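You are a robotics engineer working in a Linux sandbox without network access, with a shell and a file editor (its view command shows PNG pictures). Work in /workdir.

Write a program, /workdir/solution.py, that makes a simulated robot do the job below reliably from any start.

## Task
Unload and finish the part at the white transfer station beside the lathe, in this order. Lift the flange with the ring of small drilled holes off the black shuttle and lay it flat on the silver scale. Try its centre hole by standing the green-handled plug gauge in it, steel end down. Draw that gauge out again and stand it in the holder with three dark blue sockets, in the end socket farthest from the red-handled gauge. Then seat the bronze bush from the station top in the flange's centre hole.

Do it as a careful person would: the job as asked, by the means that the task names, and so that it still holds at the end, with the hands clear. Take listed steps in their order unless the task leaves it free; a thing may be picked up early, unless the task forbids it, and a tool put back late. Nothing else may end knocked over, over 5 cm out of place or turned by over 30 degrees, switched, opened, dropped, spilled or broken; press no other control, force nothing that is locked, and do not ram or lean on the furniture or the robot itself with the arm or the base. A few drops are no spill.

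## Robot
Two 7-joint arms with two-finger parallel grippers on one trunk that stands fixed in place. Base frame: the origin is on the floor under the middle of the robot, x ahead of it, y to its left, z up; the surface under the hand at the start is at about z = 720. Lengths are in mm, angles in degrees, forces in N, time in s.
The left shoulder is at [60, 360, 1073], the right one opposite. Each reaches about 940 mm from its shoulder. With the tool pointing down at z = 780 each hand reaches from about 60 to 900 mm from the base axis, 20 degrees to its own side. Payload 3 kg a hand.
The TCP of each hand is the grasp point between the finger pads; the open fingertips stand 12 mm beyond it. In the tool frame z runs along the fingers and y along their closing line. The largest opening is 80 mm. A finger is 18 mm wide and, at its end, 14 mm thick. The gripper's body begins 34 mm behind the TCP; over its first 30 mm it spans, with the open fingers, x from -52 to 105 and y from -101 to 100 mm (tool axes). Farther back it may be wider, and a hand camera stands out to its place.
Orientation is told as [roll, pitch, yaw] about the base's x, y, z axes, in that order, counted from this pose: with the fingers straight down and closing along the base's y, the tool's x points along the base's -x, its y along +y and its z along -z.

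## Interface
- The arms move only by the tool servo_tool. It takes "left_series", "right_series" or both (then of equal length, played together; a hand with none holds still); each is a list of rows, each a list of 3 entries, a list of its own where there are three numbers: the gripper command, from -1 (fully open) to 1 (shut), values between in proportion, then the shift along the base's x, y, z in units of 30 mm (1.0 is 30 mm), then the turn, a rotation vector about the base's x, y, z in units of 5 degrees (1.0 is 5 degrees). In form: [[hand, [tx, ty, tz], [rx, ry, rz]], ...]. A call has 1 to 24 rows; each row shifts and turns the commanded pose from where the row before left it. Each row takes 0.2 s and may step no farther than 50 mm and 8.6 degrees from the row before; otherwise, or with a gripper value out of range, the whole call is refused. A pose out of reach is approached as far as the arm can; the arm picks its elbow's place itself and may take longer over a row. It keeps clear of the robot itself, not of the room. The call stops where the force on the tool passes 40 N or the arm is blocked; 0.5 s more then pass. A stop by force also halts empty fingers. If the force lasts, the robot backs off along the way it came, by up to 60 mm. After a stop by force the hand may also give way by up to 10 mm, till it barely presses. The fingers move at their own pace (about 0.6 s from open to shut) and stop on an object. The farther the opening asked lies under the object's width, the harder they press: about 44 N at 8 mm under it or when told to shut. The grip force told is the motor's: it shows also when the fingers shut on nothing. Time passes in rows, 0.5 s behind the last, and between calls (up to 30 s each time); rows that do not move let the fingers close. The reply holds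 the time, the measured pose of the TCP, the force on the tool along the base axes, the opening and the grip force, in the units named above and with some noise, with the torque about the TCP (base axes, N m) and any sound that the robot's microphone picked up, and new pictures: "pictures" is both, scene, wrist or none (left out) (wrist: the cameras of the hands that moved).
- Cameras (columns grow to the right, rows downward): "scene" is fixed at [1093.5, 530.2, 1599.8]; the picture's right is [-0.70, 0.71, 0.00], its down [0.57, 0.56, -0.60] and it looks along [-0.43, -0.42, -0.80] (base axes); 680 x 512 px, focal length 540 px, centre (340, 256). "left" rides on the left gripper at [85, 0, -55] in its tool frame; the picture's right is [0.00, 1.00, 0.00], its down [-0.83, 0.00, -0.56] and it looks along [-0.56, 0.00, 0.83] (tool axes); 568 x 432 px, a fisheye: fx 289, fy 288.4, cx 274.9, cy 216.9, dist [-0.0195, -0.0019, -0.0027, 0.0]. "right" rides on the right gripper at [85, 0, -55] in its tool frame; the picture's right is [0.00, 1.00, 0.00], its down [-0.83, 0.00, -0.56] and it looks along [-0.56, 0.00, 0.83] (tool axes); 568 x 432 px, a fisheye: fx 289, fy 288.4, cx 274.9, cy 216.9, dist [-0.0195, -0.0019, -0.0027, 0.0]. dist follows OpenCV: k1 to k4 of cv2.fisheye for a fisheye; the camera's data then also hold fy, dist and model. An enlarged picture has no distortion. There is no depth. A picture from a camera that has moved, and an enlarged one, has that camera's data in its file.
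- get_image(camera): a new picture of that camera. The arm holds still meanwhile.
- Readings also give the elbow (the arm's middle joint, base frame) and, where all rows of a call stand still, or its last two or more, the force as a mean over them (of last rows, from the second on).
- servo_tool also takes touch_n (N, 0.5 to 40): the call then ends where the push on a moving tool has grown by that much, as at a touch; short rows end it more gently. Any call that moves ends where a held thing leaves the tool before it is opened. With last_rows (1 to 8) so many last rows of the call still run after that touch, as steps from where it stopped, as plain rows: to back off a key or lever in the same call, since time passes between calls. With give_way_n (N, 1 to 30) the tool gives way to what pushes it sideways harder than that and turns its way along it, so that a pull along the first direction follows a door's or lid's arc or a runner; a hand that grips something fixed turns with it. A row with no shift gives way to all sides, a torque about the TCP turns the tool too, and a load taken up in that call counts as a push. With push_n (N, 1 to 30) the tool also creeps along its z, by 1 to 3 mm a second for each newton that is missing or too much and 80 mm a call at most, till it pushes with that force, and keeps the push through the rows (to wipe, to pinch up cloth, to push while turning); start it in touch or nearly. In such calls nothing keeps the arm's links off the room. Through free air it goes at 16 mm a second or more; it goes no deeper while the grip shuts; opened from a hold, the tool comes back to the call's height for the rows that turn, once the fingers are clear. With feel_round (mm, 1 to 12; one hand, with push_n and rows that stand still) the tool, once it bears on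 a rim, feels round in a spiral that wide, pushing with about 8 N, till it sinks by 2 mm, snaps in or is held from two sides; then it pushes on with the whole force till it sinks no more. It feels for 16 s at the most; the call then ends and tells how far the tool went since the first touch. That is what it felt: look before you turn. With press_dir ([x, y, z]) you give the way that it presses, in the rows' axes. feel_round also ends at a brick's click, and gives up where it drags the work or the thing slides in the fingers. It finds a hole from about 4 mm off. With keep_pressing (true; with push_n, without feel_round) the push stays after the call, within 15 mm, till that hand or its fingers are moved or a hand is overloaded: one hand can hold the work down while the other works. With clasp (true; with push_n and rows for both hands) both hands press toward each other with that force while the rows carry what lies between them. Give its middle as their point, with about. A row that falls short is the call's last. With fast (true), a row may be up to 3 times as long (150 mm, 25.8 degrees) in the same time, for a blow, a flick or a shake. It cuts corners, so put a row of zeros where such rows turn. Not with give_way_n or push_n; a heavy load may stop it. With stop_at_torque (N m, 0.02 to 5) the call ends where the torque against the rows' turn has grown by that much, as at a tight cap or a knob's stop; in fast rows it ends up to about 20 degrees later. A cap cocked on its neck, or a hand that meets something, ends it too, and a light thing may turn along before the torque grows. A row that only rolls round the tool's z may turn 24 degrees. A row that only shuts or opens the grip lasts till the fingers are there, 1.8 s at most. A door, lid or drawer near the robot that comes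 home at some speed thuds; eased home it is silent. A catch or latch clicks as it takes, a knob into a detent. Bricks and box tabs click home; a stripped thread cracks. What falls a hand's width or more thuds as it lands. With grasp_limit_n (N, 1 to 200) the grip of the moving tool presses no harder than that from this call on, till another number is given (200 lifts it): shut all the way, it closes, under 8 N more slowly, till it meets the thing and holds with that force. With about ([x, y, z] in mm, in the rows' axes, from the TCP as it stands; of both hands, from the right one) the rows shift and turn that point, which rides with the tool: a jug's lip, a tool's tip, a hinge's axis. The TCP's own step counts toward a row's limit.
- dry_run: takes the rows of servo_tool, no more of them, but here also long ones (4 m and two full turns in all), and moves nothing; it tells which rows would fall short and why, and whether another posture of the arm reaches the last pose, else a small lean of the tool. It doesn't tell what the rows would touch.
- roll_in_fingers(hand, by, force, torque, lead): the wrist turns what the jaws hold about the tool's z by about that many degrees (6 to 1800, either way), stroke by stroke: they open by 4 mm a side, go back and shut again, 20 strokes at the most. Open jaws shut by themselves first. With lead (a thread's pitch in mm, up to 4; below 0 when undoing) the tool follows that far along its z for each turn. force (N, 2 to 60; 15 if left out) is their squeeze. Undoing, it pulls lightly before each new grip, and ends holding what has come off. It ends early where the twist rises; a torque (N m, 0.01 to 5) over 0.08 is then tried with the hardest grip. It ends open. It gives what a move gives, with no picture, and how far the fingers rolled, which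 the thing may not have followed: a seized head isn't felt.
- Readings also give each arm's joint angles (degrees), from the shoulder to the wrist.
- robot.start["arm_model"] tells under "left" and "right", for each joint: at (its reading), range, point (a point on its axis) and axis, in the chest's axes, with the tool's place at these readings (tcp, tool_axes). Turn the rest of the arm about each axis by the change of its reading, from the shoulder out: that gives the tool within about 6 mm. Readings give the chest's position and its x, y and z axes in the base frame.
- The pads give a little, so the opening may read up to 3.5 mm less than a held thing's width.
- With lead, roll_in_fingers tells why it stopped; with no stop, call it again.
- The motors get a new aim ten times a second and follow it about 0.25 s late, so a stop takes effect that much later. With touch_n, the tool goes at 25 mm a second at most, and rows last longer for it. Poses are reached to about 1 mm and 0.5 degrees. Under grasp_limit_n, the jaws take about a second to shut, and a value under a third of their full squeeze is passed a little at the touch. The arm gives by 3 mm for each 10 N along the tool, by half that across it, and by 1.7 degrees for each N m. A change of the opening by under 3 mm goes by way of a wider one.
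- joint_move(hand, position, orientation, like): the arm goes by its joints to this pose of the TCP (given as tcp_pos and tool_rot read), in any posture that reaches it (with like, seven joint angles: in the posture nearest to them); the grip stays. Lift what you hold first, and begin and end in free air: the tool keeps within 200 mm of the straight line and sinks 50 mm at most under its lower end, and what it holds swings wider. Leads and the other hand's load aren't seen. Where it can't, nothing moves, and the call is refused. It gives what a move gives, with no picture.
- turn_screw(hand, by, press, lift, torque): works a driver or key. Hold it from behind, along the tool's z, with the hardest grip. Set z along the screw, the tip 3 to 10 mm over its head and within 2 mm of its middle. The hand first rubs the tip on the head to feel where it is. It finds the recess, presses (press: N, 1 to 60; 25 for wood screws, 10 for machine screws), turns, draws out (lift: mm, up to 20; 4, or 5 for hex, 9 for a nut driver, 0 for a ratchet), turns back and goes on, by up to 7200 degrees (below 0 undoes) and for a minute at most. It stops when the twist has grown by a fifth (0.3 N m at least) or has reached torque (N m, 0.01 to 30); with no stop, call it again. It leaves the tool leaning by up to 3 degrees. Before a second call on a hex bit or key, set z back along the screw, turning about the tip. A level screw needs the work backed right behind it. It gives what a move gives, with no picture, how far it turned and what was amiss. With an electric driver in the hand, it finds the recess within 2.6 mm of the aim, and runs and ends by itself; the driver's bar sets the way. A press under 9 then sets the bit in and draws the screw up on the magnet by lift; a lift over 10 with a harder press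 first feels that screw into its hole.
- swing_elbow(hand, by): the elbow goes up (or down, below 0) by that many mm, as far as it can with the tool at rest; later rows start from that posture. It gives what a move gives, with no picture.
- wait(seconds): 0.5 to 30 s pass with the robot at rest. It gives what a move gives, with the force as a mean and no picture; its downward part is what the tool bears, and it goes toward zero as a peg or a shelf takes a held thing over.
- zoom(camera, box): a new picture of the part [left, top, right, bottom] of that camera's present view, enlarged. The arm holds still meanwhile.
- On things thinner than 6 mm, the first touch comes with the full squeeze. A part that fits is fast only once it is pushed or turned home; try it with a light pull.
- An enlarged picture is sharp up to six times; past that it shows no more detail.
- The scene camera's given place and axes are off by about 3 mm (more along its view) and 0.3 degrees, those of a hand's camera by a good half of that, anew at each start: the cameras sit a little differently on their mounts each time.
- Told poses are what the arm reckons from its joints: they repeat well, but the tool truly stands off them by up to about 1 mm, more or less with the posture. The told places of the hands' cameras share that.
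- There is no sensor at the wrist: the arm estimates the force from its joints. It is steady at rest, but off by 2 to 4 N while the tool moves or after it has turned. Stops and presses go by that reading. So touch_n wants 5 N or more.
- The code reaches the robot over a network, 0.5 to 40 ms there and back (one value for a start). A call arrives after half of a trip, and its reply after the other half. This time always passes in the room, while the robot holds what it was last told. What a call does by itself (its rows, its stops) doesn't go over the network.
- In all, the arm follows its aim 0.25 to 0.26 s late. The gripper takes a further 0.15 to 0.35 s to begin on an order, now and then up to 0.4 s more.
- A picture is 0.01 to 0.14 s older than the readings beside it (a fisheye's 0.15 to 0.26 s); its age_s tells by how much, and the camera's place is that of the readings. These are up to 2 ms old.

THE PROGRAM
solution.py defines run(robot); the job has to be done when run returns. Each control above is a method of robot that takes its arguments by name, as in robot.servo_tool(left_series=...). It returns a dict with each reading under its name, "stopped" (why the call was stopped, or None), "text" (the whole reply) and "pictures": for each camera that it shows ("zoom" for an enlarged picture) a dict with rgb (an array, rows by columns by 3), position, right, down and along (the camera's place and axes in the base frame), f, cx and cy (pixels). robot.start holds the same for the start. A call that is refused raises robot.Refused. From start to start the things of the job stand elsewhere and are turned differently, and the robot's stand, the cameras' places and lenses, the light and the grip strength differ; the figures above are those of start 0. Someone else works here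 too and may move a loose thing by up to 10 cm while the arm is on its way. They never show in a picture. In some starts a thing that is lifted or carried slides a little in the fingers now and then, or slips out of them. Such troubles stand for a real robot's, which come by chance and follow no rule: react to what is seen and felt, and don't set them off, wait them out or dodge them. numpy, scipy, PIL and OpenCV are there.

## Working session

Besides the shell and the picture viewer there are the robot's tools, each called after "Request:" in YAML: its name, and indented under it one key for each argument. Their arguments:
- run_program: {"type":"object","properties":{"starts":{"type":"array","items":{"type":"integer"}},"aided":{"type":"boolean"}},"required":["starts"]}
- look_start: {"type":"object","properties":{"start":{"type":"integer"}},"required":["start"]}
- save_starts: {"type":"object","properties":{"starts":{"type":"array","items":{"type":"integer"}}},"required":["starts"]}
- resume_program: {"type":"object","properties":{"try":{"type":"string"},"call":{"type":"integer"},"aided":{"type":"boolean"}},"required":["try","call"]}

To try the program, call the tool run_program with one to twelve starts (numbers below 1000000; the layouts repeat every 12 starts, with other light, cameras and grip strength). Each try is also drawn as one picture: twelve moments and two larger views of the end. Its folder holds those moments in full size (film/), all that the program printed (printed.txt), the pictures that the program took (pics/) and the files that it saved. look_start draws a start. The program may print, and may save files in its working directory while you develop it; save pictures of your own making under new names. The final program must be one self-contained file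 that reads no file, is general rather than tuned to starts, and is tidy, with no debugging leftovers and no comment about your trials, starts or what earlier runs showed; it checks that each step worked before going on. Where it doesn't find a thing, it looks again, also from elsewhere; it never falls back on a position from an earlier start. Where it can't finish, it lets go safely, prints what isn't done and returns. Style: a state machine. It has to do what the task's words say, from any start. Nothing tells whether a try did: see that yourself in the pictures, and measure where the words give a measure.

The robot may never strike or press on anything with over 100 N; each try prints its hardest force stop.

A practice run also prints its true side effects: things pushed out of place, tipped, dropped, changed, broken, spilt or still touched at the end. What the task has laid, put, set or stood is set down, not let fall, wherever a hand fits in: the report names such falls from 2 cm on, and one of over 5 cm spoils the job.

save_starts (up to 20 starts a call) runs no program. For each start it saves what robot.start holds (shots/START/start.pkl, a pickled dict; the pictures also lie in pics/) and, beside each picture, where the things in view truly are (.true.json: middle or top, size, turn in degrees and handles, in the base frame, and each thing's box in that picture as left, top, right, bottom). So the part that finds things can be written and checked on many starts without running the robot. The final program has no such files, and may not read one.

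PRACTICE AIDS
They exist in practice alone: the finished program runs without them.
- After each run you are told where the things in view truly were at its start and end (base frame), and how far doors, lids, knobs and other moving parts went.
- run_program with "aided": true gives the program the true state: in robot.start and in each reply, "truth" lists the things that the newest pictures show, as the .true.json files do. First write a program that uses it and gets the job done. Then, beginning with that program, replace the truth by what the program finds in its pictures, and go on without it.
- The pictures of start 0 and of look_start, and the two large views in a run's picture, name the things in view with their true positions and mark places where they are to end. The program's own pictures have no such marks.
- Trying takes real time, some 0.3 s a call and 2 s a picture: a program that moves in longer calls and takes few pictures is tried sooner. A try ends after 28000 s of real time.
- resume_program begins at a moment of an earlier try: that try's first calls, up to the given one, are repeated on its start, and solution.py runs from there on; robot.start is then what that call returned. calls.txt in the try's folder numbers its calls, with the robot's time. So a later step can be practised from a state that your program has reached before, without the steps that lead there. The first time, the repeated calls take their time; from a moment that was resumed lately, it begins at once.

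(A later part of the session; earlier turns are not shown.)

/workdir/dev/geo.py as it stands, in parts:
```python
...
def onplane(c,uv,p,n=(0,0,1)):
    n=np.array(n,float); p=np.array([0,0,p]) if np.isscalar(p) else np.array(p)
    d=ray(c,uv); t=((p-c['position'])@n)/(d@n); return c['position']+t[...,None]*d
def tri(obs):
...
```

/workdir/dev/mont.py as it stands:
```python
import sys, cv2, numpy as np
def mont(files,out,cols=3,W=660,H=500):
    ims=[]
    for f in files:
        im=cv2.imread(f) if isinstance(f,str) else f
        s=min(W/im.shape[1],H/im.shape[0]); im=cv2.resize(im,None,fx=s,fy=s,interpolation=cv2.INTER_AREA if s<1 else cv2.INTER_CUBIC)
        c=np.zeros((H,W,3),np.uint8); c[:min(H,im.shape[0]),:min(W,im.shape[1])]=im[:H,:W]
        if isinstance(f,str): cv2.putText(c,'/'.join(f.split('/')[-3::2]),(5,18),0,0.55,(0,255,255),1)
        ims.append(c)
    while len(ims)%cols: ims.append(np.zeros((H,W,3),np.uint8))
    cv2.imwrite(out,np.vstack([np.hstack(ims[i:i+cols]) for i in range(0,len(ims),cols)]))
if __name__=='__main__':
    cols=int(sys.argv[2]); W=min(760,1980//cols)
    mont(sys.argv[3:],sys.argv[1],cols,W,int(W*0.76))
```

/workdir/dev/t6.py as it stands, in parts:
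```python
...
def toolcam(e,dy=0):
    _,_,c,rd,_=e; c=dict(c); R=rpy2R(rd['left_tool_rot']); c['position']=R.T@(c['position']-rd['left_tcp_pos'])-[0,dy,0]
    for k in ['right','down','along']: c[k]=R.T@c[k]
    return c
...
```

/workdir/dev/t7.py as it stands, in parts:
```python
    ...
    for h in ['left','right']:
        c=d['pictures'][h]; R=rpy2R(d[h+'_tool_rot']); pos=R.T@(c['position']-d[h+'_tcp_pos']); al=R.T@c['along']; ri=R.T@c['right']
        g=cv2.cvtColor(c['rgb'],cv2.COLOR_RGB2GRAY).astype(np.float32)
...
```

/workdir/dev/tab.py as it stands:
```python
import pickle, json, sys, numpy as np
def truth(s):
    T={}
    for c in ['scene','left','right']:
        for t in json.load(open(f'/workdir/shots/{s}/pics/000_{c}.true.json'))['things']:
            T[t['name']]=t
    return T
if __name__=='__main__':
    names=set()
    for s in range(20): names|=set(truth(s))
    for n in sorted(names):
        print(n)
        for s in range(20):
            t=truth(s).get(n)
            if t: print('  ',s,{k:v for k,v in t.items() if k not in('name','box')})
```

```bash
cd /workdir/dev; mkdir -p src; cat > src/10_geometry.py <<'E'
"""Lay the flange on the scale, try its bore with the green gauge, stow the gauge, seat the bush.

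Lengths are in mm, angles in degrees, forces in N.  A pose is [x, y, z, roll, pitch, yaw]
of a TCP in the base frame; a frame is a 4 x 4 matrix.
"""
import itertools
from collections import Counter, namedtuple

import cv2
import numpy as np
from scipy.spatial.transform import Rotation

UP = np.array([0.0, 0.0, 1.0])
TOOL_DOWN = np.diag([-1.0, 1.0, -1.0])


# ---------------------------------------------------------------- geometry

def unit(v):
    return v / (np.linalg.norm(v, axis=-1, keepdims=True) + 1e-12)


def dot(a, b):
    return np.sum(a * b, axis=-1)


def wrap(angle, period=360.0):
    return (angle + period / 2) % period - period / 2


def bearing(v):
    return np.degrees(np.arctan2(v[..., 1], v[..., 0]))


def heading(angle):
    a = np.radians(angle)
    return np.stack([np.cos(a), np.sin(a), 0 * a], axis=-1)


def apart(a, b):
    """Distance as seen from above."""
    return np.linalg.norm(np.asarray(a)[..., :2] - np.asarray(b)[..., :2], axis=-1)


def slant(axis):
    return np.degrees(np.arccos(np.clip(axis[..., 2], -1, 1)))


def turn(vector):
    return Rotation.from_rotvec(vector, degrees=True).as_matrix()


def swing(a, b):
    """The smallest rotation that takes direction a to direction b."""
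    return Rotation.align_vectors([b], [a])[0].as_matrix()


def frame(origin, axes=np.eye(3)):
    origin = np.asarray(origin, float)
    f = np.zeros(np.broadcast_shapes(origin.shape[:-1], axes.shape[:-2]) + (4, 4))
    f[..., :3, :3], f[..., :3, 3], f[..., 3, 3] = axes, origin, 1
    return f


def origin_of(f):
    return f[..., :3, 3]


def axis_of(f):
    return f[..., :3, 2]


def carry_points(f, points):
    """Points given in a frame (or in each of several), in that frame's parent."""
    return points @ np.swapaxes(f[..., :3, :3], -1, -2) + f[..., None, :3, 3]


def frame_of(pose):
    pose = np.asarray(pose, float)
    axes = Rotation.from_euler("xyz", pose[..., 3:].reshape(-1, 3), degrees=True).as_matrix()
    return frame(pose[..., :3], axes.reshape(pose.shape[:-1] + (3, 3)) @ TOOL_DOWN)


def pose_of(f):
    axes = (f[..., :3, :3] @ TOOL_DOWN).reshape(-1, 3, 3)
    angles = Rotation.from_matrix(axes).as_euler("xyz", degrees=True)
    return np.concatenate([origin_of(f), angles.reshape(f.shape[:-2] + (3,))], axis=-1)


def shifted(pose, step):
    step = np.asarray(step, float)
    return pose + np.concatenate([step, 0 * step], axis=-1)


def raised(pose, height):
    return shifted(pose, UP * height)


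class Solid(namedtuple("Solid", "frame half corner")):
    """A box whose upright edges may be rounded, up to a cylinder."""

    def within(self, parent):
        return Solid(parent @ self.frame, self.half, self.corner)

    def distance(self, points):
        q = np.abs((points - origin_of(self.frame)) @ self.frame[:3, :3]) - self.half
        x, y, z = q[..., 0] + self.corner, q[..., 1] + self.corner, q[..., 2]
        side = np.hypot(x.clip(0), y.clip(0)) + np.maximum(x, y).clip(max=0) - self.corner
        return np.hypot(side.clip(0), z.clip(0)) + np.maximum(side, z).clip(max=0)

    def hides(self, eye, points):
        """Whether the sight lines from the eye to the points pass through the solid."""
        lines = points - eye
        length = np.linalg.norm(lines, axis=-1)
        rays = lines / length[:, None]
        middle = origin_of(self.frame) - eye
        near = np.flatnonzero(middle @ middle - (rays @ middle) ** 2 < self.half @ self.half)
        gone = np.zeros(len(near))
        hidden = np.zeros(len(points), bool)
        for _ in range(24):
            gap = self.distance(eye + gone[:, None] * rays[near])
            hidden[near[gap < 0]] = True
            gone = gone + gap + 1.0
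            going = (gap >= 0) & (gone < length[near])
            near, gone = near[going], gone[going]
            if not len(near):
                break
        return hidden


def box(xs, ys, zs, corner=0.0):
    spans = np.array([xs, ys, zs], float)
    return Solid(frame(spans.mean(axis=1)), np.ptp(spans, axis=1) / 2, corner)


def drum(radius, zs, x=0.0, y=0.0):
    return box((x - radius, x + radius), (y - radius, y + radius), zs, radius)


def placed(solids, parent):
    return [solid.within(parent) for solid in solids]


E
cat > src/30_vision.py <<'E'
# ---------------------------------------------------------------- pictures

class View:
    """A picture with its camera, and the solids that stand in its way."""

    def __init__(self, picture, eye, blockers=()):
        self.rgb = picture["rgb"].astype(np.float32)
        self.eye = np.asarray(eye, float)
        self.axes = np.array([picture["right"], picture["down"], picture["along"]], float)
        self.focal = np.array([picture["f"], picture.get("fy", picture["f"])])
        self.centre = np.array([picture["cx"], picture["cy"]]) - 0.5
        fisheye = picture.get("model") == "fisheye"
        self.lens = np.r_[np.asarray(picture["dist"])[::-1], 1.0] if fisheye else None
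        self.size = np.array(self.rgb.shape[1::-1])
        self.blockers = list(blockers)
        self.smooth = cv2.GaussianBlur(self.rgb, (0, 0), 0.8)

    def pixels(self, points):
        local = (points - self.eye) @ self.axes.T
        across, depth = local[..., :2], local[..., 2:]
        if self.lens is None:
            return self.centre + self.focal * across / np.maximum(depth, 1.0)
        off = np.linalg.norm(across, axis=-1, keepdims=True) + 1e-9
        angle = np.minimum(np.arctan2(off, depth), 1.6)
        return self.centre + self.focal * across / off * angle * np.polyval(self.lens, angle ** 2)

    def rays(self, pixels):
        across = (pixels - self.centre) / self.focal
        off = np.linalg.norm(across, axis=-1, keepdims=True) + 1e-9
        angle = np.arctan(off)
        if self.lens is not None:
            for _ in range(8):
                angle = off / np.polyval(self.lens, angle ** 2)
        return np.concatenate([across / off * np.sin(angle), np.cos(angle)], axis=-1) @ self.axes

    def at_height(self, pixels, z):
        rays = self.rays(pixels)
        return self.eye + rays * (z - self.eye[2]) / np.minimum(rays[..., 2:], -1e-3)

    def grain(self, point):
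        """Millimetres to a pixel at that point."""
        return np.linalg.norm(point - self.eye, axis=-1) / self.focal[0]

    def sees(self, points, solids=()):
        pixels = self.pixels(points)
        seen = np.all((pixels > 2) & (pixels < self.size - 3), axis=-1)
        if self.lens is not None:
            seen &= np.linalg.norm((pixels - self.centre) / self.focal, axis=-1) < 1.0
        for solid in [*self.blockers, *solids]:
            seen[seen] = ~solid.hides(self.eye, points[seen])
        return seen

    def sample(self, pixels, image=None):
        image = self.smooth if image is None else image
        return cv2.remap(image, pixels.astype(np.float32), None, cv2.INTER_LINEAR,
                         borderMode=cv2.BORDER_REPLICATE)


# An outline is an array of edge points, each [x, y, z, tangent x, y, z, shade].  With shade 1
# the side to the left of the tangent is the brighter one, with -1 the darker, with 0 either.

def ring(radius, z, shade=0, count=48, x=0.0):
    angles = np.arange(count) * 360.0 / count
    return np.c_[radius * heading(angles) + [x, 0, z], heading(angles + 90), np.full(count, shade)]


def edge(a, b, shade=0, count=10):
    a, b = np.asarray(a, float), np.asarray(b, float)
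    points = a + (np.arange(count)[:, None] + 0.5) / count * (b - a)
    return np.c_[points, np.tile(unit(b - a), (count, 1)), np.full(count, shade)]


def polygon(corners, shade=0, count=10):
    return np.vstack([edge(a, b, shade, count) for a, b in zip(corners, np.roll(corners, -1, 0))])


def facing(outline, eye):
    """Which points of an anticlockwise level outline have their outer wall toward the eye."""
    return dot(np.cross(outline[:, 3:6], UP), eye - outline[:, :3]) > 0


def flanks(radius, zs, eye, count=8):
    """The two silhouette lines of a cylinder about z."""
    spread = np.degrees(np.arccos(min(1.0, radius / (np.hypot(*eye[:2]) + 1e-9))))
    feet = radius * heading(bearing(eye) + np.array([-spread, spread]))
    return np.vstack([edge(p + UP * zs[0], p + UP * zs[1], 0, count) for p in feet])


Match = namedtuple("Match", "view points normals pixels misses weights")
Fit = namedtuple("Fit", "frame score count")


def match_edges(view, shape, place, reach):
    """Find, within reach, the picture's edge for each visible outline point of a shape."""
    eye = (view.eye - origin_of(place)) @ place[:3, :3]
    outline = shape.outline(eye)
    points = carry_points(place, outline[:, :3])
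    seen = view.sees(points, placed(shape.core, place))
    if seen.sum() < 6:
        return None
    outline, points = outline[seen], points[seen]
    pixels = view.pixels(points)
    tangents = unit(view.pixels(points + 0.1 * outline[:, 3:6] @ place[:3, :3].T) - pixels)
    normals = tangents[:, ::-1] * [1, -1]
    span = float(np.clip(reach / np.median(view.grain(points)), 2.0, 40.0))
    steps = np.arange(-np.ceil(span) - 1.5, np.ceil(span) + 1.6, 0.5)
    line = pixels[:, None] + steps[:, None] * normals[:, None]
    profile = sum(view.sample(line + k * tangents[:, None]) for k in (-1.5, 0, 1.5)) / 3
    change = (profile[:, 4:] - profile[:, :-4]) @ shape.channels
    steps = steps[2:-2]
    shade = outline[:, 6:]
    strength = np.where(shade == 0, np.linalg.norm(change, axis=-1), shade * change[..., 0])
    before, middle, after = strength[:, :-2], strength[:, 1:-1], strength[:, 2:]
    peaks = (middle >= before) & (middle > after) & (middle > 1.5)
    merit = peaks * np.sqrt(middle.clip(0)) * np.exp(-0.7 * (steps[1:-1] / span) ** 2)
    best = np.arange(len(points)), merit.argmax(axis=1)
    bend = np.minimum(before[best] - 2 * middle[best] + after[best], -1e-6)
    misses = steps[1:-1][best[1]] + np.clip(0.25 * (before[best] - after[best]) / bend, -0.5, 0.5)
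    weights = peaks[best] * np.clip(middle[best] / 5.0, 0, 1)
    return Match(view, outline[:, :3], normals, pixels + misses[:, None] * normals, misses, weights)


def nudged(place, change):
    return place @ frame(change[:3], turn(change[3:]))


def fit_shape(views, shape, guess, freedom, reach):
    """Lay a shape's outline on the edges in the views.

    freedom tells how far the shape may be off the guess, along and about its own axes.
    The score is the share of the visible outline that lies on an edge.
    """
    freedom = np.asarray(freedom, float)
    free = np.flatnonzero(freedom)
    change = np.zeros(6)

    def misses_at(trial):
        place = nudged(guess, trial)
        return np.concatenate([dot(m.view.pixels(carry_points(place, m.points)) - m.pixels, m.normals)
                               for m in matches])

    for share in (1.0, 0.7, 0.45, 0.25, 0.12, 0.0):
        matches = [match_edges(view, shape, nudged(guess, change), max(reach * share, 0.8))
                   for view in views]
        matches = [m for m in matches if m]
        if not matches:
            return Fit(guess, 0.0, 0)
        weights = np.concatenate([m.weights for m in matches])
        misses = misses_at(change)
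        slopes = np.stack([(misses_at(change + 0.01 * np.eye(6)[k]) - misses) / 0.01 for k in free], 1)
        for _ in range(4):
            spread = max(0.5, 1.2 * np.median(np.abs(misses[weights >= np.median(weights)])))
            trust = weights / (1 + (misses / spread) ** 2) ** 2 / spread ** 2
            prior = freedom[free] ** -2.0
            step = -np.linalg.solve(slopes.T @ (slopes * trust[:, None]) + np.diag(prior),
                                    slopes.T @ (trust * misses) + prior * change[free])
            change[free] += step
            misses = misses + slopes @ step
    place = nudged(guess, change)
    slack = np.concatenate([np.full(len(m.points), max(1.1, shape.slack / m.view.grain(origin_of(place))))
                            for m in matches])
    return Fit(place, float(np.mean(weights * (np.abs(misses) < slack))), len(misses))


E
cat > lib.py <<'E'
import glob, pickle, json, sys, time
sys.path.insert(0,'/workdir/dev')
exec(compile(''.join(open(f).read() for f in sorted(glob.glob('/workdir/dev/src/*.py'))),'/workdir/dev/all.py','exec'))
open('/workdir/dev/all.py','w').write(''.join(open(f).read() for f in sorted(glob.glob('/workdir/dev/src/*.py'))))
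from tab import truth
from mont import mont
from geo import loadpic
np.set_printoptions(precision=2,suppress=True,linewidth=200)
def start(s): return pickle.load(open(f'/workdir/shots/{s}/start.pkl','rb'))
def draw(view,items,s=2,crop=True,g=0.7):
    im=cv2.resize(view.rgb[:,:,::-1].astype(np.uint8),None,fx=s,fy=s,interpolation=cv2.INTER_CUBIC); im=(255*(im/255.)**g).astype(np.uint8); allp=[]
    for shape,place in items:
        m=match_edges(view,shape,place,0.8)
        if m is None: continue
        px=view.pixels(carry_points(place,m.points)); allp.append(px)
        for p,mi,w in zip(px,m.misses,m.weights):
            cv2.circle(im,tuple(int(x) for x in ((p+0.5)*s-0.5)*8),8,(0,255,0) if abs(mi)<max(1.1,shape.slack/view.grain(origin_of(place))) and w>0.3 else (0,0,255),-1,cv2.LINE_AA,3)
    if crop and allp:
        a=np.vstack(allp); lo=np.maximum(a.min(0)-15,0)*s; hi=(a.max(0)+15)*s; im=im[int(lo[1]):int(hi[1]),int(lo[0]):int(hi[0])]
    return np.ascontiguousarray(im)
E
cat > t8.py <<'E'
from lib import *
Shape=namedtuple('Shape','outline core channels slack')
BR=np.full((3,1),1/3)
def mk(x1,y1,z0,z1,y2,x2):
    def o(eye):
        L=[]
        for s in(-1,1):
            L+=[edge((x1,s*y1,z0+1),(x1,s*y1,z1-1),-s,14),edge((x2+1,s*y2,z0),(x1-1,s*y2,z0),-s,10),edge((x1,s*(y1-5),z1),(x1,s*(y1+3),z1),0,8)]
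        return np.vstack(L)
    return Shape(o,[],BR,0.3)
sh=mk(8.7,46.7,-5.8,9.5,45.3,-8.7)
ims=[];D=[];RS=[]
for s in range(20):
    d=start(s)
    for h in ['left','right']:
        c=d['pictures'][h]; v=View(c,c['position']); T=frame_of(d[h+'_tcp_pos']+d[h+'_tool_rot'])
        f=max((fit_shape([v],sh,T@frame([k*0.83,0,k*0.56]),[3,3,3,0,0,0],4) for k in(-2,0,2)),key=lambda f:f.score); e=(v.eye-origin_of(f.frame))@T[:3,:3]; D.append(e)
        print(s,h,e,round(f.score,2)); ims.append(draw(v,[(sh,f.frame)],3)); RS.append(match_edges(v,sh,f.frame,0.8).misses)
print(np.mean(D,0),np.std(D,0)); print(np.median(RS,0))
mont(ims[:10],'a.png',2,990,240)
L=pickle.load(open('/workdir/runs/006_start9/log.pkl','rb'))
for _,cam,c,rd,_ in L:
    if cam=='left':
        T=frame_of(rd['left_tcp_pos']+rd['left_tool_rot']); print(rd['left_tcp_pos'],rd['left_tool_rot'],(c['position']-origin_of(T))@T[:3,:3], c['position']-carry_points(T,np.array([[85,0,-55]]))[0])
E
python3 t8.py
```

```text
0 left [ 83.59   0.62 -53.41] 0.89
0 right [ 83.93  -0.46 -53.62] 0.62
1 left [ 81.7    0.73 -50.67] 0.76
1 right [ 81.22   1.35 -51.9 ] 0.88
2 left [ 83.8    0.72 -54.38] 0.9
2 right [ 81.    -0.3  -53.47] 0.88
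3 left [ 80.99   0.39 -52.53] 0.98
3 right [ 84.56   1.36 -56.7 ] 0.61
4 left [ 82.5   -0.79 -52.51] 0.9
4 right [ 80.18  -1.14 -50.89] 0.91
5 left [ 82.96  -0.56 -54.9 ] 1.0
5 right [ 81.7    0.95 -53.36] 0.84
6 left [ 84.61   1.82 -56.06] 0.64
6 right [ 79.5   -0.38 -52.41] 0.88
7 left [ 81.04  -0.3  -52.09] 0.91
7 right [ 80.97   0.36 -51.13] 0.88
8 left [ 81.09   1.54 -53.37] 0.94
8 right [ 82.41   0.4  -51.23] 0.92
9 left [ 85.59  -3.62 -54.9 ] 0.65
9 right [ 80.49   0.92 -51.26] 0.94
10 left [ 82.54  -0.7  -52.53] 0.92
10 right [ 80.82   1.29 -49.09] 0.81
11 left [ 81.89  -0.43 -52.59] 0.86
11 right [ 81.88   0.33 -52.99] 0.98
12 left [ 79.75  -0.09 -52.06] 0.88
12 right [ 81.49   0.65 -52.14] 0.88
13 left [ 83.07  -0.95 -54.16] 0.88
13 right [ 79.74  -0.07 -52.78] 0.87
14 left [ 79.47   0.83 -51.63] 0.99
14 right [ 81.06   1.01 -50.67] 0.97
15 left [ 81.03  -0.64 -53.41] 0.86
15 right [ 84.01   2.73 -52.31] 0.71
16 left [ 79.95  -0.15 -53.47] 0.94
16 right [ 82.93  -0.18 -54.59] 0.64
17 left [ 81.18  -0.75 -51.94] 0.98
17 right [ 82.87   0.22 -54.6 ] 0.91
18 left [ 81.77   0.08 -53.03] 0.88
18 right [ 80.73   0.45 -51.71] 0.83
19 left [ 82.25   1.25 -53.99] 0.83
19 right [ 82.32   0.7  -54.99] 0.77
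[ 81.86   0.23 -52.89] [1.48 1.04 1.54]
[ 0.17  0.17  0.15  0.12  0.14  0.12  0.09  0.07  0.07  0.05  0.02  0.03 -0.01 -0.2  -0.35 -0.08 -0.06 -0.06 -0.07 -0.08 -0.08 -0.1  -0.07 -0.1   0.95  0.96  0.86  0.74  1.2   0.24  0.63  0.7  -0.27
 -0.22 -0.17 -0.13 -0.18 -0.12 -0.13 -0.09 -0.07 -0.02  0.01 -0.    0.03  0.25  0.07  0.01  0.01  0.05  0.06  0.03  0.03  0.03  0.02  0.02 -0.9  -0.88 -0.51 -0.4  -0.17 -0.23 -0.62 -0.62]
[716.8, 367.2, 818.6] [-13.5, 6.5, 70.1] [ 85.71   0.62 -54.59] [-0.74 -0.55 -0.46]
[762.5, 117.6, 772.6] [-0.3, -0.1, 71.3] [ 85.64   0.68 -54.45] [-0.84 -0.39 -0.55]
[762.2, 117.0, 978.6] [0.4, 0.3, 70.8] [ 85.49   0.57 -54.45] [-0.7  -0.27 -0.54]
[358.0, 99.7, 990.0] [0.5, 20.4, -170.2] [ 84.03   0.43 -54.74] [-0.73 -0.57 -0.58]
[357.9, 99.9, 860.2] [0.5, 20.4, -170.0] [ 83.99   0.44 -54.54] [-0.7  -0.58 -0.78]
[357.2, 99.7, 810.6] [0.5, 20.3, -170.0] [ 84.05   0.28 -54.42] [-0.64 -0.4  -0.87]
[357.1, 99.6, 810.7] [0.5, 20.3, -170.0] [ 84.1    0.3  -54.29] [-0.54 -0.4  -0.97]
[356.9, 100.2, 910.3] [0.5, 20.3, -170.0] [ 84.12   0.48 -54.71] [-0.64 -0.6  -0.57]
[813.7, 101.9, 860.0] [0.4, 20.3, 160.7] [ 84.43   0.77 -54.38] [-0.56 -0.62 -0.77]
[813.3, 101.3, 842.9] [0.5, 20.2, 160.8] [ 84.12   0.62 -54.61] [-0.86 -0.36 -0.67]
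[813.5, 101.5, 844.5] [0.5, 20.2, 160.8] [ 84.39   0.84 -54.51] [-0.66 -0.66 -0.67]
[812.0, 102.0, 863.0] [0.2, 20.2, 161.2] [ 84.35   0.66 -54.42] [-0.6  -0.49 -0.77]
[468.2, -28.8, 913.5] [0.0, 19.8, -179.6] [ 84.4    0.42 -54.96] [-0.54 -0.43 -0.24]
[468.5, -28.4, 853.8] [0.1, 19.8, -179.7] [ 84.15   0.51 -54.84] [-0.74 -0.52 -0.44]
[468.9, -28.4, 834.3] [0.1, 19.9, -179.7] [ 84.35   0.51 -54.97] [-0.6  -0.52 -0.25]
[467.5, -28.2, 965.2] [0.2, 20.0, 179.8] [ 84.25   0.68 -54.57] [-0.56 -0.68 -0.65]
[602.1, -47.5, 970.5] [0.2, 20.2, 109.9] [ 84.89   1.05 -54.54] [-0.97 -0.41 -0.47]
```

View /workdir/dev/a.png

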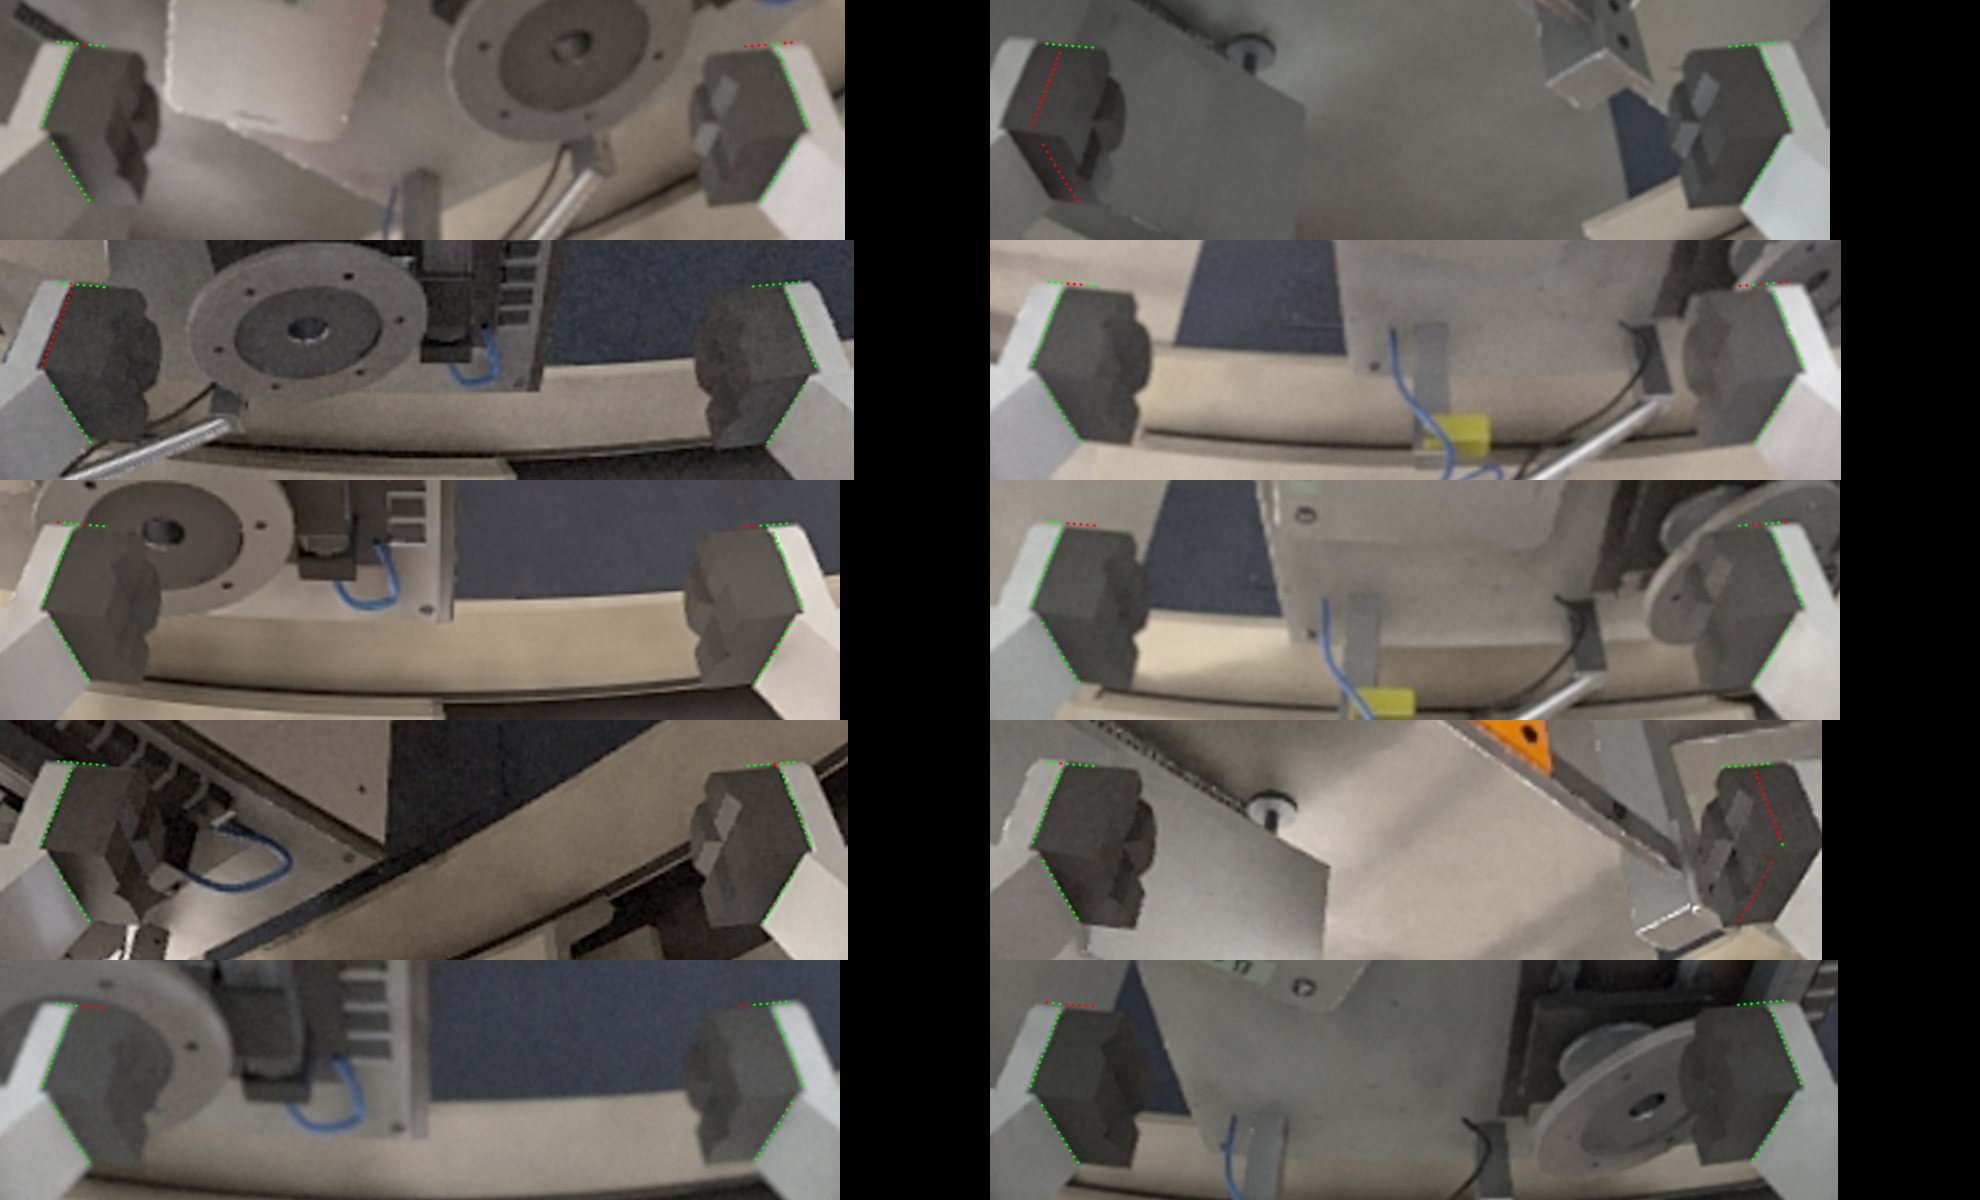

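```bash
cd /workdir; ls; ls dev dev/src runs; cat dev/src/10_geometry.py; cat dev/src/30_vision.py; cat dev/lib.py
```

```text
dev
pics
runs
shots
solution.py
start0
dev:
a.png
all.py
b.png
base.py
geo.py
lib.py
m0.png
m1.png
mont.py
src
t1.py
t2.py
t3.py
t4.py
t5.py
t6.py
t7.py
t8.py
tab.py

dev/src:
10_geometry.py
30_vision.py

runs:
002_start8
003_start9
004_start0
005_start9
006_start9
"""Lay the flange on the scale, try its bore with the green gauge, stow the gauge, seat the bush.

Lengths are in mm, angles in degrees, forces in N.  A pose is [x, y, z, roll, pitch, yaw]
of a TCP in the base frame; a frame is a 4 x 4 matrix.
"""
import itertools
from collections import Counter, namedtuple

import cv2
import numpy as np
from scipy.spatial.transform import Rotation

UP = np.array([0.0, 0.0, 1.0])
TOOL_DOWN = np.diag([-1.0, 1.0, -1.0])


# ---------------------------------------------------------------- geometry

def unit(v):
    return v / (np.linalg.norm(v, axis=-1, keepdims=True) + 1e-12)


def dot(a, b):
    return np.sum(a * b, axis=-1)


def wrap(angle, period=360.0):
    return (angle + period / 2) % period - period / 2


def bearing(v):
    return np.degrees(np.arctan2(v[..., 1], v[..., 0]))


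def heading(angle):
    a = np.radians(angle)
    return np.stack([np.cos(a), np.sin(a), 0 * a], axis=-1)


def apart(a, b):
    """Distance as seen from above."""
    return np.linalg.norm(np.asarray(a)[..., :2] - np.asarray(b)[..., :2], axis=-1)


def slant(axis):
    return np.degrees(np.arccos(np.clip(axis[..., 2], -1, 1)))


def turn(vector):
    return Rotation.from_rotvec(vector, degrees=True).as_matrix()


def swing(a, b):
    """The smallest rotation that takes direction a to direction b."""
    return Rotation.align_vectors([b], [a])[0].as_matrix()


def frame(origin, axes=np.eye(3)):
    origin = np.asarray(origin, float)
    f = np.zeros(np.broadcast_shapes(origin.shape[:-1], axes.shape[:-2]) + (4, 4))
    f[..., :3, :3], f[..., :3, 3], f[..., 3, 3] = axes, origin, 1
    return f


def origin_of(f):
    return f[..., :3, 3]


def axis_of(f):
    return f[..., :3, 2]


def carry_points(f, points):
    """Points given in a frame (or in each of several), in that frame's parent."""
    return points @ np.swapaxes(f[..., :3, :3], -1, -2) + f[..., None, :3, 3]


def frame_of(pose):
    pose = np.asarray(pose, float)
    axes = Rotation.from_euler("xyz", pose[..., 3:].reshape(-1, 3), degrees=True).as_matrix()
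    return frame(pose[..., :3], axes.reshape(pose.shape[:-1] + (3, 3)) @ TOOL_DOWN)


def pose_of(f):
    axes = (f[..., :3, :3] @ TOOL_DOWN).reshape(-1, 3, 3)
    angles = Rotation.from_matrix(axes).as_euler("xyz", degrees=True)
    return np.concatenate([origin_of(f), angles.reshape(f.shape[:-2] + (3,))], axis=-1)


def shifted(pose, step):
    step = np.asarray(step, float)
    return pose + np.concatenate([step, 0 * step], axis=-1)


def raised(pose, height):
    return shifted(pose, UP * height)


class Solid(namedtuple("Solid", "frame half corner")):
    """A box whose upright edges may be rounded, up to a cylinder."""

    def within(self, parent):
        return Solid(parent @ self.frame, self.half, self.corner)

    def distance(self, points):
        q = np.abs((points - origin_of(self.frame)) @ self.frame[:3, :3]) - self.half
        x, y, z = q[..., 0] + self.corner, q[..., 1] + self.corner, q[..., 2]
        side = np.hypot(x.clip(0), y.clip(0)) + np.maximum(x, y).clip(max=0) - self.corner
        return np.hypot(side.clip(0), z.clip(0)) + np.maximum(side, z).clip(max=0)

    def hides(self, eye, points):
        """Whether the sight lines from the eye to the points pass through the solid."""
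        lines = points - eye
        length = np.linalg.norm(lines, axis=-1)
        rays = lines / length[:, None]
        middle = origin_of(self.frame) - eye
        near = np.flatnonzero(middle @ middle - (rays @ middle) ** 2 < self.half @ self.half)
        gone = np.zeros(len(near))
        hidden = np.zeros(len(points), bool)
        for _ in range(24):
            gap = self.distance(eye + gone[:, None] * rays[near])
            hidden[near[gap < 0]] = True
            gone = gone + gap + 1.0
            going = (gap >= 0) & (gone < length[near])
            near, gone = near[going], gone[going]
            if not len(near):
                break
        return hidden


def box(xs, ys, zs, corner=0.0):
    spans = np.array([xs, ys, zs], float)
    return Solid(frame(spans.mean(axis=1)), np.ptp(spans, axis=1) / 2, corner)


def drum(radius, zs, x=0.0, y=0.0):
    return box((x - radius, x + radius), (y - radius, y + radius), zs, radius)


def placed(solids, parent):
    return [solid.within(parent) for solid in solids]


# ---------------------------------------------------------------- pictures

class View:
    """A picture with its camera, and the solids that stand in its way."""

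    def __init__(self, picture, eye, blockers=()):
        self.rgb = picture["rgb"].astype(np.float32)
        self.eye = np.asarray(eye, float)
        self.axes = np.array([picture["right"], picture["down"], picture["along"]], float)
        self.focal = np.array([picture["f"], picture.get("fy", picture["f"])])
        self.centre = np.array([picture["cx"], picture["cy"]]) - 0.5
        fisheye = picture.get("model") == "fisheye"
        self.lens = np.r_[np.asarray(picture["dist"])[::-1], 1.0] if fisheye else None
        self.size = np.array(self.rgb.shape[1::-1])
        self.blockers = list(blockers)
        self.smooth = cv2.GaussianBlur(self.rgb, (0, 0), 0.8)

    def pixels(self, points):
        local = (points - self.eye) @ self.axes.T
        across, depth = local[..., :2], local[..., 2:]
        if self.lens is None:
            return self.centre + self.focal * across / np.maximum(depth, 1.0)
        off = np.linalg.norm(across, axis=-1, keepdims=True) + 1e-9
        angle = np.minimum(np.arctan2(off, depth), 1.6)
        return self.centre + self.focal * across / off * angle * np.polyval(self.lens, angle ** 2)

    def rays(self, pixels):
        across = (pixels - self.centre) / self.focal
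        off = np.linalg.norm(across, axis=-1, keepdims=True) + 1e-9
        angle = np.arctan(off)
        if self.lens is not None:
            for _ in range(8):
                angle = off / np.polyval(self.lens, angle ** 2)
        return np.concatenate([across / off * np.sin(angle), np.cos(angle)], axis=-1) @ self.axes

    def at_height(self, pixels, z):
        rays = self.rays(pixels)
        return self.eye + rays * (z - self.eye[2]) / np.minimum(rays[..., 2:], -1e-3)

    def grain(self, point):
        """Millimetres to a pixel at that point."""
        return np.linalg.norm(point - self.eye, axis=-1) / self.focal[0]

    def sees(self, points, solids=()):
        pixels = self.pixels(points)
        seen = np.all((pixels > 2) & (pixels < self.size - 3), axis=-1)
        if self.lens is not None:
            seen &= np.linalg.norm((pixels - self.centre) / self.focal, axis=-1) < 1.0
        for solid in [*self.blockers, *solids]:
            seen[seen] = ~solid.hides(self.eye, points[seen])
        return seen

    def sample(self, pixels, image=None):
        image = self.smooth if image is None else image
        return cv2.remap(image, pixels.astype(np.float32), None, cv2.INTER_LINEAR,
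                         borderMode=cv2.BORDER_REPLICATE)


# An outline is an array of edge points, each [x, y, z, tangent x, y, z, shade].  With shade 1
# the side to the left of the tangent is the brighter one, with -1 the darker, with 0 either.

def ring(radius, z, shade=0, count=48, x=0.0):
    angles = np.arange(count) * 360.0 / count
    return np.c_[radius * heading(angles) + [x, 0, z], heading(angles + 90), np.full(count, shade)]


def edge(a, b, shade=0, count=10):
    a, b = np.asarray(a, float), np.asarray(b, float)
    points = a + (np.arange(count)[:, None] + 0.5) / count * (b - a)
    return np.c_[points, np.tile(unit(b - a), (count, 1)), np.full(count, shade)]


def polygon(corners, shade=0, count=10):
    return np.vstack([edge(a, b, shade, count) for a, b in zip(corners, np.roll(corners, -1, 0))])


def facing(outline, eye):
    """Which points of an anticlockwise level outline have their outer wall toward the eye."""
    return dot(np.cross(outline[:, 3:6], UP), eye - outline[:, :3]) > 0


def flanks(radius, zs, eye, count=8):
    """The two silhouette lines of a cylinder about z."""
    spread = np.degrees(np.arccos(min(1.0, radius / (np.hypot(*eye[:2]) + 1e-9))))
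    feet = radius * heading(bearing(eye) + np.array([-spread, spread]))
    return np.vstack([edge(p + UP * zs[0], p + UP * zs[1], 0, count) for p in feet])


Match = namedtuple("Match", "view points normals pixels misses weights")
Fit = namedtuple("Fit", "frame score count")


def match_edges(view, shape, place, reach):
    """Find, within reach, the picture's edge for each visible outline point of a shape."""
    eye = (view.eye - origin_of(place)) @ place[:3, :3]
    outline = shape.outline(eye)
    points = carry_points(place, outline[:, :3])
    seen = view.sees(points, placed(shape.core, place))
    if seen.sum() < 6:
        return None
    outline, points = outline[seen], points[seen]
    pixels = view.pixels(points)
    tangents = unit(view.pixels(points + 0.1 * outline[:, 3:6] @ place[:3, :3].T) - pixels)
    normals = tangents[:, ::-1] * [1, -1]
    span = float(np.clip(reach / np.median(view.grain(points)), 2.0, 40.0))
    steps = np.arange(-np.ceil(span) - 1.5, np.ceil(span) + 1.6, 0.5)
    line = pixels[:, None] + steps[:, None] * normals[:, None]
    profile = sum(view.sample(line + k * tangents[:, None]) for k in (-1.5, 0, 1.5)) / 3
    change = (profile[:, 4:] - profile[:, :-4]) @ shape.channels
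    steps = steps[2:-2]
    shade = outline[:, 6:]
    strength = np.where(shade == 0, np.linalg.norm(change, axis=-1), shade * change[..., 0])
    before, middle, after = strength[:, :-2], strength[:, 1:-1], strength[:, 2:]
    peaks = (middle >= before) & (middle > after) & (middle > 1.5)
    merit = peaks * np.sqrt(middle.clip(0)) * np.exp(-0.7 * (steps[1:-1] / span) ** 2)
    best = np.arange(len(points)), merit.argmax(axis=1)
    bend = np.minimum(before[best] - 2 * middle[best] + after[best], -1e-6)
    misses = steps[1:-1][best[1]] + np.clip(0.25 * (before[best] - after[best]) / bend, -0.5, 0.5)
    weights = peaks[best] * np.clip(middle[best] / 5.0, 0, 1)
    return Match(view, outline[:, :3], normals, pixels + misses[:, None] * normals, misses, weights)


def nudged(place, change):
    return place @ frame(change[:3], turn(change[3:]))


def fit_shape(views, shape, guess, freedom, reach):
    """Lay a shape's outline on the edges in the views.

    freedom tells how far the shape may be off the guess, along and about its own axes.
    The score is the share of the visible outline that lies on an edge.
    """
    freedom = np.asarray(freedom, float)
    free = np.flatnonzero(freedom)
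    change = np.zeros(6)

    def misses_at(trial):
        place = nudged(guess, trial)
        return np.concatenate([dot(m.view.pixels(carry_points(place, m.points)) - m.pixels, m.normals)
                               for m in matches])

    for share in (1.0, 0.7, 0.45, 0.25, 0.12, 0.0):
        matches = [match_edges(view, shape, nudged(guess, change), max(reach * share, 0.8))
                   for view in views]
        matches = [m for m in matches if m]
        if not matches:
            return Fit(guess, 0.0, 0)
        weights = np.concatenate([m.weights for m in matches])
        misses = misses_at(change)
        slopes = np.stack([(misses_at(change + 0.01 * np.eye(6)[k]) - misses) / 0.01 for k in free], 1)
        for _ in range(4):
            spread = max(0.5, 1.2 * np.median(np.abs(misses[weights >= np.median(weights)])))
            trust = weights / (1 + (misses / spread) ** 2) ** 2 / spread ** 2
            prior = freedom[free] ** -2.0
            step = -np.linalg.solve(slopes.T @ (slopes * trust[:, None]) + np.diag(prior),
                                    slopes.T @ (trust * misses) + prior * change[free])
            change[free] += step
            misses = misses + slopes @ step
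    place = nudged(guess, change)
    slack = np.concatenate([np.full(len(m.points), max(1.1, shape.slack / m.view.grain(origin_of(place))))
                            for m in matches])
    return Fit(place, float(np.mean(weights * (np.abs(misses) < slack))), len(misses))


import glob, pickle, json, sys, time
sys.path.insert(0,'/workdir/dev')
exec(compile(''.join(open(f).read() for f in sorted(glob.glob('/workdir/dev/src/*.py'))),'/workdir/dev/all.py','exec'))
open('/workdir/dev/all.py','w').write(''.join(open(f).read() for f in sorted(glob.glob('/workdir/dev/src/*.py'))))
from tab import truth
from mont import mont
from geo import loadpic
np.set_printoptions(precision=2,suppress=True,linewidth=200)
def start(s): return pickle.load(open(f'/workdir/shots/{s}/start.pkl','rb'))
def draw(view,items,s=2,crop=True,g=0.7):
    im=cv2.resize(view.rgb[:,:,::-1].astype(np.uint8),None,fx=s,fy=s,interpolation=cv2.INTER_CUBIC); im=(255*(im/255.)**g).astype(np.uint8); allp=[]
    for shape,place in items:
        m=match_edges(view,shape,place,0.8)
        if m is None: continue
        px=view.pixels(carry_points(place,m.points)); allp.append(px)
        for p,mi,w in zip(px,m.misses,m.weights):
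            cv2.circle(im,tuple(int(x) for x in ((p+0.5)*s-0.5)*8),8,(0,255,0) if abs(mi)<max(1.1,shape.slack/view.grain(origin_of(place))) and w>0.3 else (0,0,255),-1,cv2.LINE_AA,3)
    if crop and allp:
        a=np.vstack(allp); lo=np.maximum(a.min(0)-15,0)*s; hi=(a.max(0)+15)*s; im=im[int(lo[1]):int(hi[1]),int(lo[0]):int(hi[0])]
    return np.ascontiguousarray(im)
```

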